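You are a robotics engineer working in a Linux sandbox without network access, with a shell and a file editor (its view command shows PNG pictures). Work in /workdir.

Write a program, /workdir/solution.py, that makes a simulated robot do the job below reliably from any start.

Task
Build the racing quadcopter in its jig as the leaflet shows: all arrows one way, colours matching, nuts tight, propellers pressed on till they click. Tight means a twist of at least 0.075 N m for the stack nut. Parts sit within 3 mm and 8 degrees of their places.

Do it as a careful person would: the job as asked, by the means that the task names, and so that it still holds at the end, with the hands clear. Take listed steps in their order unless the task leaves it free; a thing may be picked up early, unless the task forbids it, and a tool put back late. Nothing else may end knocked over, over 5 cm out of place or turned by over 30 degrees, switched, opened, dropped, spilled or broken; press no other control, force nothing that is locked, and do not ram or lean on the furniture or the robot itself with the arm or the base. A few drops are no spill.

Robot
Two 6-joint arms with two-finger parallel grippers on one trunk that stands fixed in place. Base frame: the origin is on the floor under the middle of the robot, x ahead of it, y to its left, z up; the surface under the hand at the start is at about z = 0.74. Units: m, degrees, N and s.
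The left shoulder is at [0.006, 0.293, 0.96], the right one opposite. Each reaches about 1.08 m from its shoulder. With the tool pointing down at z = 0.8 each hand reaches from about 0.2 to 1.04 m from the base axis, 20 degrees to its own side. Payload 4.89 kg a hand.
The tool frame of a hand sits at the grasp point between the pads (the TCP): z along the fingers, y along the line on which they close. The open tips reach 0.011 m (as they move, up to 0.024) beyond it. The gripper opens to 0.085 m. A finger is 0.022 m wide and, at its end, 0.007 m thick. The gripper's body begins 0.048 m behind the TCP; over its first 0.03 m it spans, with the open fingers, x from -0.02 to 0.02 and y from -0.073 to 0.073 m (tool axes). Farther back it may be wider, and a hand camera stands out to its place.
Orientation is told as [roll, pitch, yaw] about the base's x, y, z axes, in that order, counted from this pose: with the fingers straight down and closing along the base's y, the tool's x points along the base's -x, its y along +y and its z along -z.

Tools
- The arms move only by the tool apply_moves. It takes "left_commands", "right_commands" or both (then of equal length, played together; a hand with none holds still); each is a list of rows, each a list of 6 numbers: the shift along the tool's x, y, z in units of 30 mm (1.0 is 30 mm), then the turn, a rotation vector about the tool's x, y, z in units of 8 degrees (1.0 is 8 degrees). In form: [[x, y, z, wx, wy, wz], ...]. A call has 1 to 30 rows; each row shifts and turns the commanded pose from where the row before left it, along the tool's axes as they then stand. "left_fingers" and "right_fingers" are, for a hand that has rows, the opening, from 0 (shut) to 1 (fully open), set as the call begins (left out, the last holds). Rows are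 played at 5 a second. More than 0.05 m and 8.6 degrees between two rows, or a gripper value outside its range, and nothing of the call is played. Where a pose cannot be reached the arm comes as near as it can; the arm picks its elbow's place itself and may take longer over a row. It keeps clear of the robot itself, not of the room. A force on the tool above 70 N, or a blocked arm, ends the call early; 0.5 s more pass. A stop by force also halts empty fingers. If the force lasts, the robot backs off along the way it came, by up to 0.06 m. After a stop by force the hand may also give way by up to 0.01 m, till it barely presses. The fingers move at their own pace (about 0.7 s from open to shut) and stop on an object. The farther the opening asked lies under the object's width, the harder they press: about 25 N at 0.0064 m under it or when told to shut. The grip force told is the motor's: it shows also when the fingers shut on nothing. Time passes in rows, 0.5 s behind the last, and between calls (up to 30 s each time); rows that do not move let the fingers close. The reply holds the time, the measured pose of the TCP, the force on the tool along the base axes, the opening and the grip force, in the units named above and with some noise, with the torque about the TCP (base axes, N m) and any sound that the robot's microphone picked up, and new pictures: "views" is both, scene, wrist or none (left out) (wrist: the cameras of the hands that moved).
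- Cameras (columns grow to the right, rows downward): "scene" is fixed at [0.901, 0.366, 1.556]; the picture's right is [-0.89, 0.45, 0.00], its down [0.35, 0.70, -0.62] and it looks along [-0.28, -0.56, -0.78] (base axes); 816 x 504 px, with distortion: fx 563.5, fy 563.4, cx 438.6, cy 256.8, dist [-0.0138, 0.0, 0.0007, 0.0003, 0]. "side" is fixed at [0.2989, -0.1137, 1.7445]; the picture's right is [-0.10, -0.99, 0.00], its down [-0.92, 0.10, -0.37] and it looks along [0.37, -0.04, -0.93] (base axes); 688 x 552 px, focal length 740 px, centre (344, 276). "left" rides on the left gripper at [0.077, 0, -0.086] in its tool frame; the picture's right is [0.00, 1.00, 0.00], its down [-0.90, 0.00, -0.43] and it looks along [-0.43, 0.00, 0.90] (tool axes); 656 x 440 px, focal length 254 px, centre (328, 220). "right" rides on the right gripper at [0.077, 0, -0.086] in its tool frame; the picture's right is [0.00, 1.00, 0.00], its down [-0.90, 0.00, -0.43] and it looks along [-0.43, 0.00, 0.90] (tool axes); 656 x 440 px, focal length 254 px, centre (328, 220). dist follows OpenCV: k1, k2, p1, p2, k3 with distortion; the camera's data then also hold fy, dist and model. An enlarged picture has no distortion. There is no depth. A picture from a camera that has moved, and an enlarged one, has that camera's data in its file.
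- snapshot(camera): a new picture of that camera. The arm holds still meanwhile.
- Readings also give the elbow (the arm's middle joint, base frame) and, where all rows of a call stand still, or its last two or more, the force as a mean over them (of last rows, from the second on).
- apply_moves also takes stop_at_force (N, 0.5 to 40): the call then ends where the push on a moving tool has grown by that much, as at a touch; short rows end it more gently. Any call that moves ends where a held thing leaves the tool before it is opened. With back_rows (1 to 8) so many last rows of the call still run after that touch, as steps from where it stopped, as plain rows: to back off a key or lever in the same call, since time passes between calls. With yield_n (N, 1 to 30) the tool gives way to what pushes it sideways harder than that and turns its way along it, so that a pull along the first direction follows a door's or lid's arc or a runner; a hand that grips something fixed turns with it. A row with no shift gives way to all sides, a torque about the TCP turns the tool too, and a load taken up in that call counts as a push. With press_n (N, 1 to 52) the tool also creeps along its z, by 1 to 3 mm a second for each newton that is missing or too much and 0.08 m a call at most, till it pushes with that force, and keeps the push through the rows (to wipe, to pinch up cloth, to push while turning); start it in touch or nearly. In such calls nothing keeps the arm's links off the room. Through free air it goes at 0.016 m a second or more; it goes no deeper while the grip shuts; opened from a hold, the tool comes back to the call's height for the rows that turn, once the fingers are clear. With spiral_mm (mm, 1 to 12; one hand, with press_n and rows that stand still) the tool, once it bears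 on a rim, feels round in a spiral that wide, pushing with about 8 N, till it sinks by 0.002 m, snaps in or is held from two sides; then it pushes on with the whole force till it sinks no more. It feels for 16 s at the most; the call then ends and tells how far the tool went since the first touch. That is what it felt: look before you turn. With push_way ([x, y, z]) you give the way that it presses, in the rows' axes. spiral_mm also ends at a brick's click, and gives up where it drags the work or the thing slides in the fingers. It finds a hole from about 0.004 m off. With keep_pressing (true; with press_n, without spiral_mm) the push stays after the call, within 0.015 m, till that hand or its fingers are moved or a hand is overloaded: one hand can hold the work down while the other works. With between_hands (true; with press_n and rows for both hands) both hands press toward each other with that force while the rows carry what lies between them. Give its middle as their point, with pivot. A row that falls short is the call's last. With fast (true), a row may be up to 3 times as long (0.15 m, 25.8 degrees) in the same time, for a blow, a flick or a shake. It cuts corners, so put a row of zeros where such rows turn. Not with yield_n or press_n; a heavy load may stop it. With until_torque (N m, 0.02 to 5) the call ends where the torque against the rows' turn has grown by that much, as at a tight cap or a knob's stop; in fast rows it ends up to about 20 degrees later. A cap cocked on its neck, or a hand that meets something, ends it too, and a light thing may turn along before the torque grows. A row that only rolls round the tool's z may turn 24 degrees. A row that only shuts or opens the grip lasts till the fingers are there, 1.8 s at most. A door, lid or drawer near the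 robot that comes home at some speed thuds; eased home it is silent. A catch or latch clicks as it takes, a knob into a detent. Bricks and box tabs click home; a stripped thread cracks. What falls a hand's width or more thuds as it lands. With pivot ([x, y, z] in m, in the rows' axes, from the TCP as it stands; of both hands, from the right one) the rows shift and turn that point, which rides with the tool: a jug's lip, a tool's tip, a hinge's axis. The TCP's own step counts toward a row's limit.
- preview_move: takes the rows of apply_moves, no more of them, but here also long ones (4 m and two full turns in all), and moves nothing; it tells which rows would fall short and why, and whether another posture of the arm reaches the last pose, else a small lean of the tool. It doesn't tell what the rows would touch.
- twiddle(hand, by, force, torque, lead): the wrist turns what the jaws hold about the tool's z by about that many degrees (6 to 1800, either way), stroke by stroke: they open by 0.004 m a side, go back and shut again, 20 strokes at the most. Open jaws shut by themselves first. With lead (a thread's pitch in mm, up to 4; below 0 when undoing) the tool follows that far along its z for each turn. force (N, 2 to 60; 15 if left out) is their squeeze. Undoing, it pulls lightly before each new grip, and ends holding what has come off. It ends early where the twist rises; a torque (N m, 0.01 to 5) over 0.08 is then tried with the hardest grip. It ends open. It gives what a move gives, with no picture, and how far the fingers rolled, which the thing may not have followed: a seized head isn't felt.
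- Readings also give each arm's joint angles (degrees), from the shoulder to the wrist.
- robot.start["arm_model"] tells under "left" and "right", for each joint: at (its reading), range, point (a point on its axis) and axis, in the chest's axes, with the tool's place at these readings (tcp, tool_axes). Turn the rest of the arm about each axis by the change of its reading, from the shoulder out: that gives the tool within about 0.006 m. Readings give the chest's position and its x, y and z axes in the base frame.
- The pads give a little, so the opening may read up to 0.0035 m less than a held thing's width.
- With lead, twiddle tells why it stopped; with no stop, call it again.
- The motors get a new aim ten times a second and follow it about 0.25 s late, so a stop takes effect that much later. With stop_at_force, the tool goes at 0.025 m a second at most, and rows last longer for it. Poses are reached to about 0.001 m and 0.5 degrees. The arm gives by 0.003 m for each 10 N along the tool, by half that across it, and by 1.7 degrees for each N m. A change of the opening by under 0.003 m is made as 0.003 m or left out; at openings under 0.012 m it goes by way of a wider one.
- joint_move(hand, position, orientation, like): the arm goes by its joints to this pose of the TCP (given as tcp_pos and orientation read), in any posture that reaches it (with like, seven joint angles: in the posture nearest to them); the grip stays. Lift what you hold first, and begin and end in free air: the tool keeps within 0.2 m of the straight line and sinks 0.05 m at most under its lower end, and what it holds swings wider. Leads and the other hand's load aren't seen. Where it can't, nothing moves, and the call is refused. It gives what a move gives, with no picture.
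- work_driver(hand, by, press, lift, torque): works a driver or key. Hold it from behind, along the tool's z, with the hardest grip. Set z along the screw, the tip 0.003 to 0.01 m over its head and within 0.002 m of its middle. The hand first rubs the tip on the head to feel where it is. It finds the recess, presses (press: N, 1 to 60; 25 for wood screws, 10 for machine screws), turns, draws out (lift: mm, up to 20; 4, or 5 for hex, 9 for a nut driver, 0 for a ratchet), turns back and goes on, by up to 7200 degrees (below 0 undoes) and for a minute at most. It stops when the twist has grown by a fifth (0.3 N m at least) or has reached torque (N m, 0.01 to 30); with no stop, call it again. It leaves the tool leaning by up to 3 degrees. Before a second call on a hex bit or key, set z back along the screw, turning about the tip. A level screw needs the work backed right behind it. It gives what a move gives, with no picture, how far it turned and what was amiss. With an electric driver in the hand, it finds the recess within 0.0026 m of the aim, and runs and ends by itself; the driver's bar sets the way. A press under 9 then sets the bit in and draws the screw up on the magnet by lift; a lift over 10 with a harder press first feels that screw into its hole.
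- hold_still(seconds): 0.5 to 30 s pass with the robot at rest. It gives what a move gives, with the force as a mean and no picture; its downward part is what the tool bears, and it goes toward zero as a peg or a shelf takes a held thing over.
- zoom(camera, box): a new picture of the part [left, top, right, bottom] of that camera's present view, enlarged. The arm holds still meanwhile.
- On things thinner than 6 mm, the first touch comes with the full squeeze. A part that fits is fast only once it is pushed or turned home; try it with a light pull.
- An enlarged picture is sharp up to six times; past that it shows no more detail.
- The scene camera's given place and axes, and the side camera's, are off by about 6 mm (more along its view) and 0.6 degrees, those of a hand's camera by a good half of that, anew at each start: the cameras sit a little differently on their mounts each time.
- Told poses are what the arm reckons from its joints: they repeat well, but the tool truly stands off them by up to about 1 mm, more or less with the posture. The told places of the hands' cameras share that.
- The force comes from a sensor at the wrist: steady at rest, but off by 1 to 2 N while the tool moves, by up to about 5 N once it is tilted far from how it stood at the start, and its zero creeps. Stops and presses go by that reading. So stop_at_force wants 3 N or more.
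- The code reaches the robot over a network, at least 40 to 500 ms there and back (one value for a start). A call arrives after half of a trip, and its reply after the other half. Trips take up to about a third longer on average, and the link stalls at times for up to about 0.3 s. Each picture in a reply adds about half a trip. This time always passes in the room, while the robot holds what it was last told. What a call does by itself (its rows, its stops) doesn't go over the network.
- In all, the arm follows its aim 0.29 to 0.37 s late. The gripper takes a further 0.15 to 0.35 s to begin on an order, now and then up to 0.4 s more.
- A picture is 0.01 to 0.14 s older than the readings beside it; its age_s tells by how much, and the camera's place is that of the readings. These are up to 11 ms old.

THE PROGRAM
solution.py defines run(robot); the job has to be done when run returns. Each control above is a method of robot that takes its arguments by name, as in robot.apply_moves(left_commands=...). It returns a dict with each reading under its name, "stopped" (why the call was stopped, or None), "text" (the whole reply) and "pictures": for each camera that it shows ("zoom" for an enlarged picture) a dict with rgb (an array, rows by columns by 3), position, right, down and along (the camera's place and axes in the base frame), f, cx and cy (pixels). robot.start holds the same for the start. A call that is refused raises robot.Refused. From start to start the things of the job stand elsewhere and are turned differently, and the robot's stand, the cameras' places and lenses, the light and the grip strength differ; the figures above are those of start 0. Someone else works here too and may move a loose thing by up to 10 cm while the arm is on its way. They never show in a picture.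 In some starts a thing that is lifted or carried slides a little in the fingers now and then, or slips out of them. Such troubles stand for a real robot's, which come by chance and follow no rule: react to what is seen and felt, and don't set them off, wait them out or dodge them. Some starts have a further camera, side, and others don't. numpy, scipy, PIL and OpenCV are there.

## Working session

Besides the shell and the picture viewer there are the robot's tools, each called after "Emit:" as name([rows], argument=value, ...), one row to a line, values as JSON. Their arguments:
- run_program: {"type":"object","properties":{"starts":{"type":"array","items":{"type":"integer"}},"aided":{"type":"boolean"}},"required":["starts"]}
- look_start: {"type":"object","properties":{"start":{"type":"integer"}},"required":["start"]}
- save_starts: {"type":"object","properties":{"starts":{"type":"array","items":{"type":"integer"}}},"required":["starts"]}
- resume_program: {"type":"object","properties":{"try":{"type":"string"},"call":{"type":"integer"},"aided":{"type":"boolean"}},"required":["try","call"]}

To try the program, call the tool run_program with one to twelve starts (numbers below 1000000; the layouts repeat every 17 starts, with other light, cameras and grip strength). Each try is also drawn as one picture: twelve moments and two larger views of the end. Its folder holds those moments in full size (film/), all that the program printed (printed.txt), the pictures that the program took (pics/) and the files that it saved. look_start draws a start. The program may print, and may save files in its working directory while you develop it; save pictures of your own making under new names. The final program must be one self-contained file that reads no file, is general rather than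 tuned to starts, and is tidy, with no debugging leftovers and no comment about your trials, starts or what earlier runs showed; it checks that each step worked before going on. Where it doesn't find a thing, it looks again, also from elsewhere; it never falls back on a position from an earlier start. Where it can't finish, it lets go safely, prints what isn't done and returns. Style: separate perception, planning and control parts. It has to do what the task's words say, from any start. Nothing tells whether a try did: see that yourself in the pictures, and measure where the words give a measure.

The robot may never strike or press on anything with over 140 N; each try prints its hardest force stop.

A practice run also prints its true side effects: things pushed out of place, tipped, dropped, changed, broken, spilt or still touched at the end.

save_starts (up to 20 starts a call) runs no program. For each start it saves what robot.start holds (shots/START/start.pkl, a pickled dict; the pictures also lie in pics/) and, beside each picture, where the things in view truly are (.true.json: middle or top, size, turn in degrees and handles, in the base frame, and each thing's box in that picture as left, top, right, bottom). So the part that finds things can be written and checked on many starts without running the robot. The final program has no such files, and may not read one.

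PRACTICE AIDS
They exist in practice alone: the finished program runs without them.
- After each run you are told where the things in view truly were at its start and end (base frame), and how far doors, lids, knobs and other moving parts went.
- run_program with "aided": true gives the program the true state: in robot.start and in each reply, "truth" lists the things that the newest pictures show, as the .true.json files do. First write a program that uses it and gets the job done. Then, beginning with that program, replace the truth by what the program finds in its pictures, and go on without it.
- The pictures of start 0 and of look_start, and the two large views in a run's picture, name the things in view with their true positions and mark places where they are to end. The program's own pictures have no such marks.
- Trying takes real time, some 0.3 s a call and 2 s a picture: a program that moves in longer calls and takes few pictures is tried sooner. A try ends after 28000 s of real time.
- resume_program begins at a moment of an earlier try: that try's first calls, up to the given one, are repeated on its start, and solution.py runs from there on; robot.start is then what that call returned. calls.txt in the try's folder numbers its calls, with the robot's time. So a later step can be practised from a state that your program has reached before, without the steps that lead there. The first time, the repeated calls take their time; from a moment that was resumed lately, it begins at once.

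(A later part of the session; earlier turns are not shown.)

View /tmp/m.png

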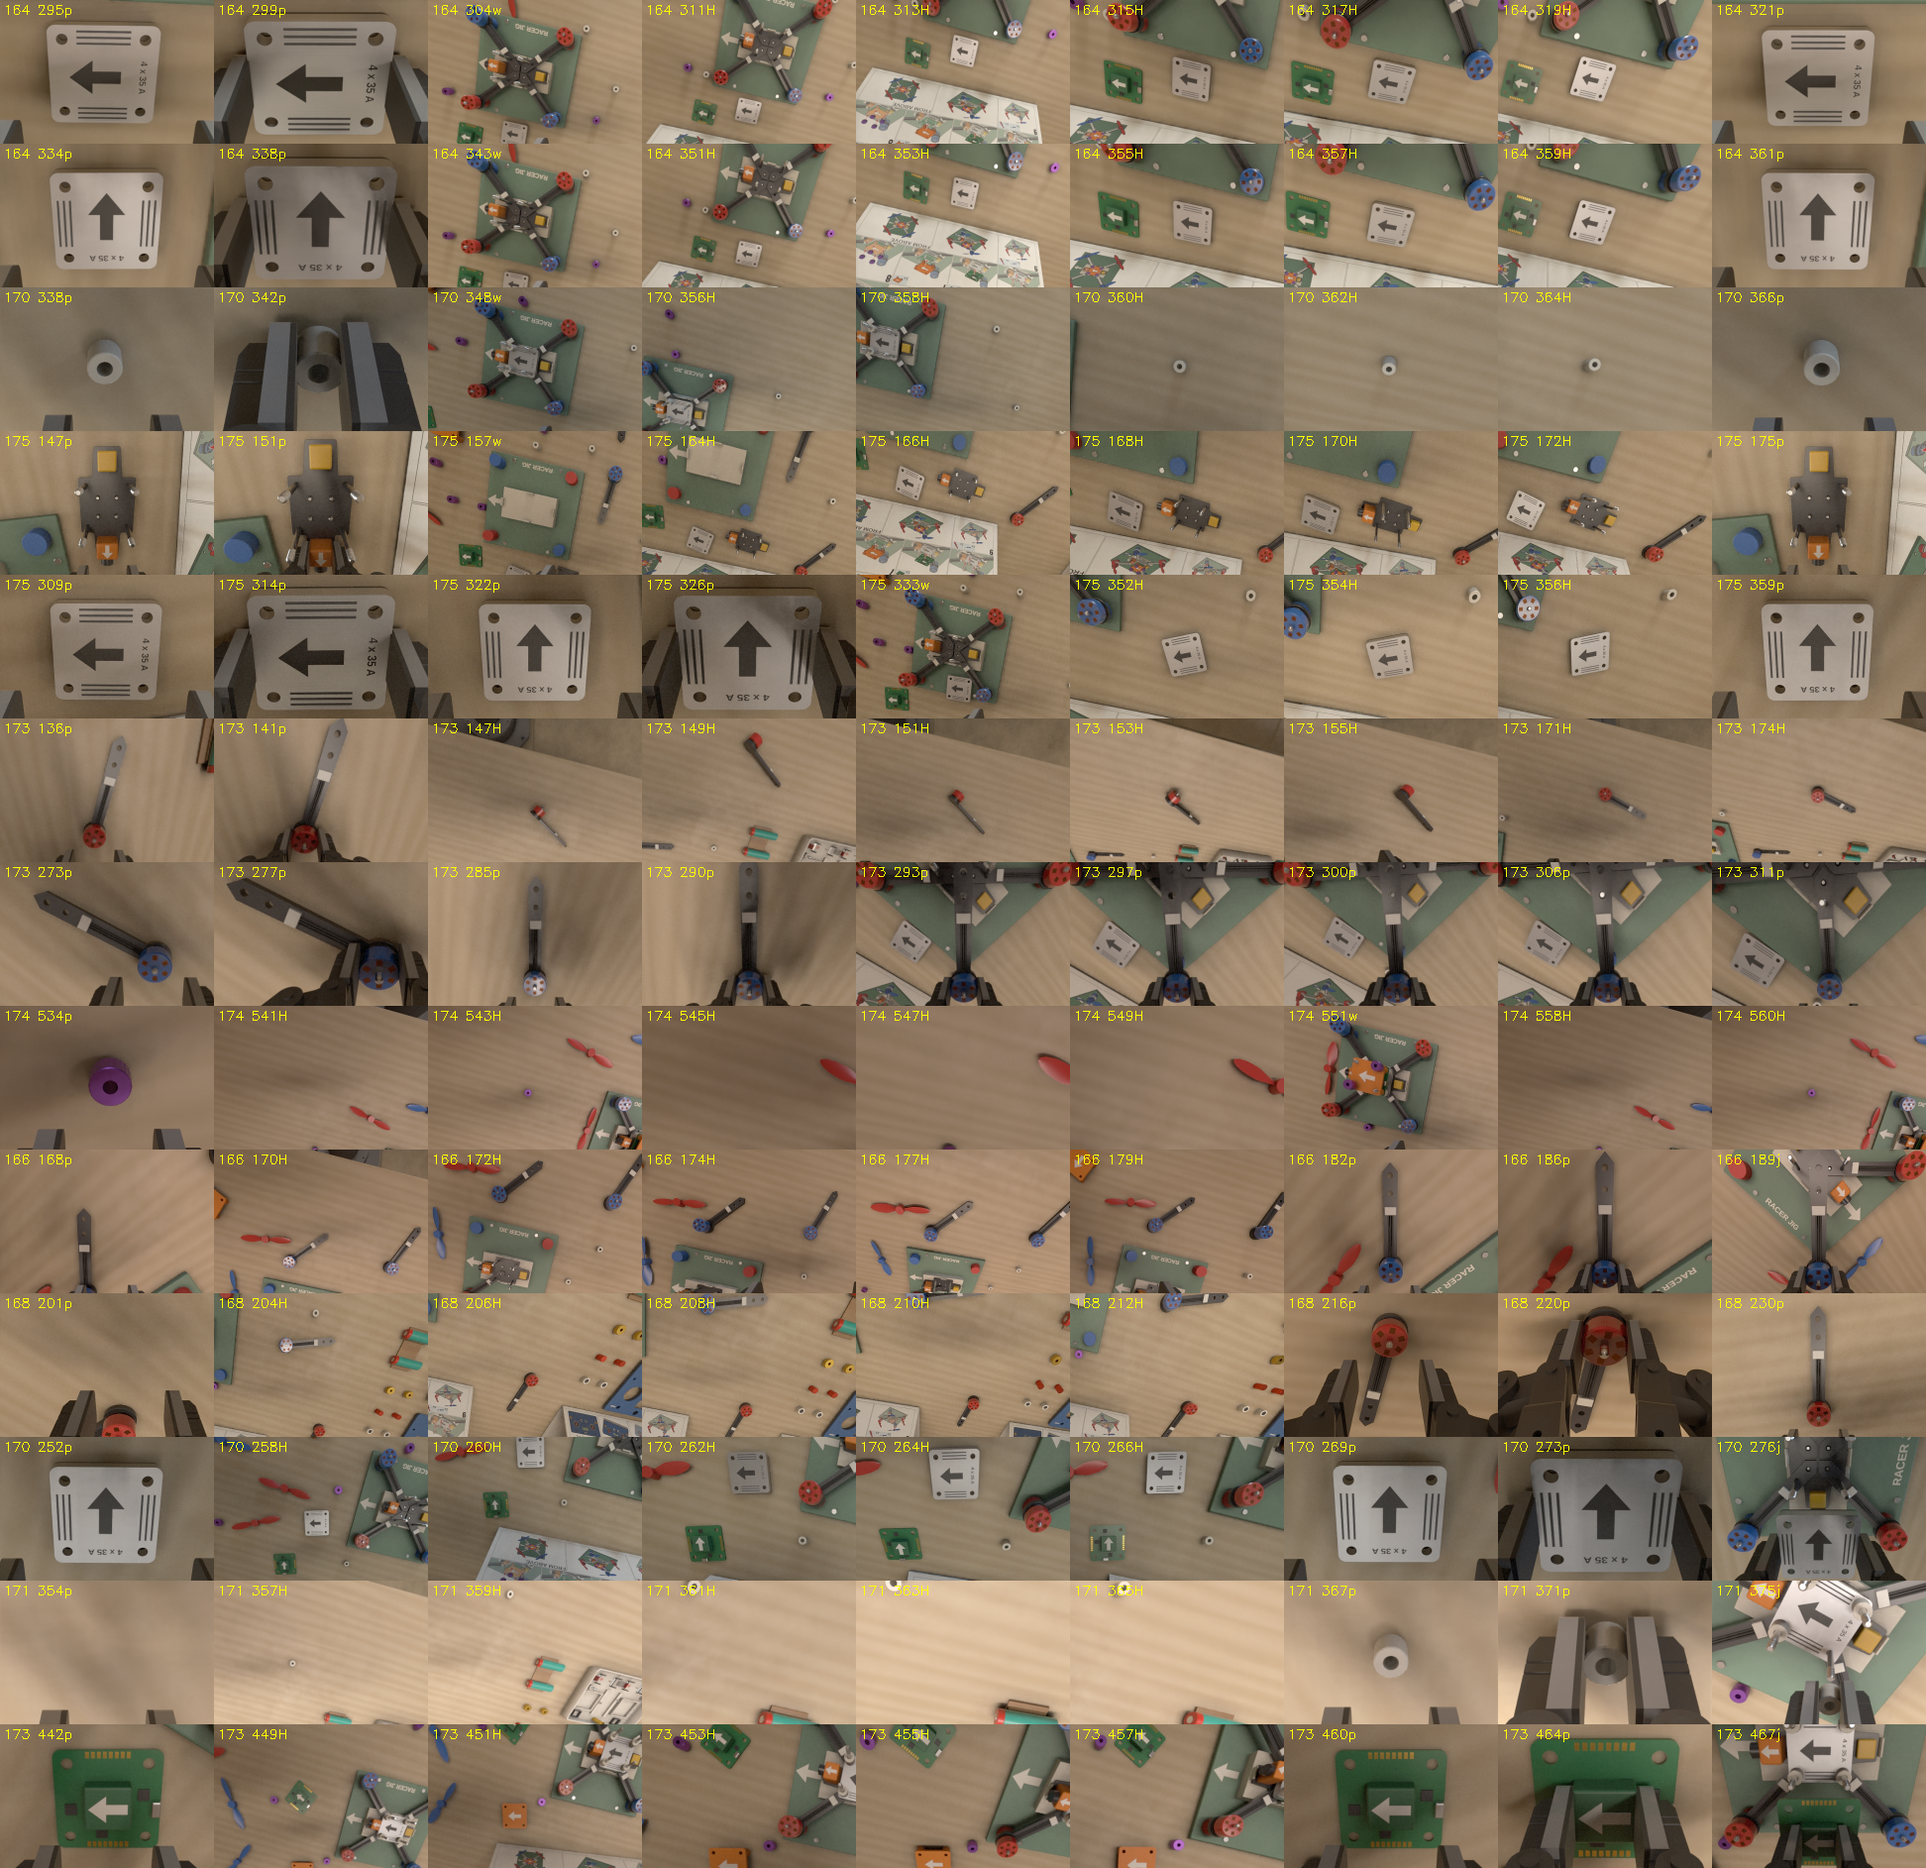

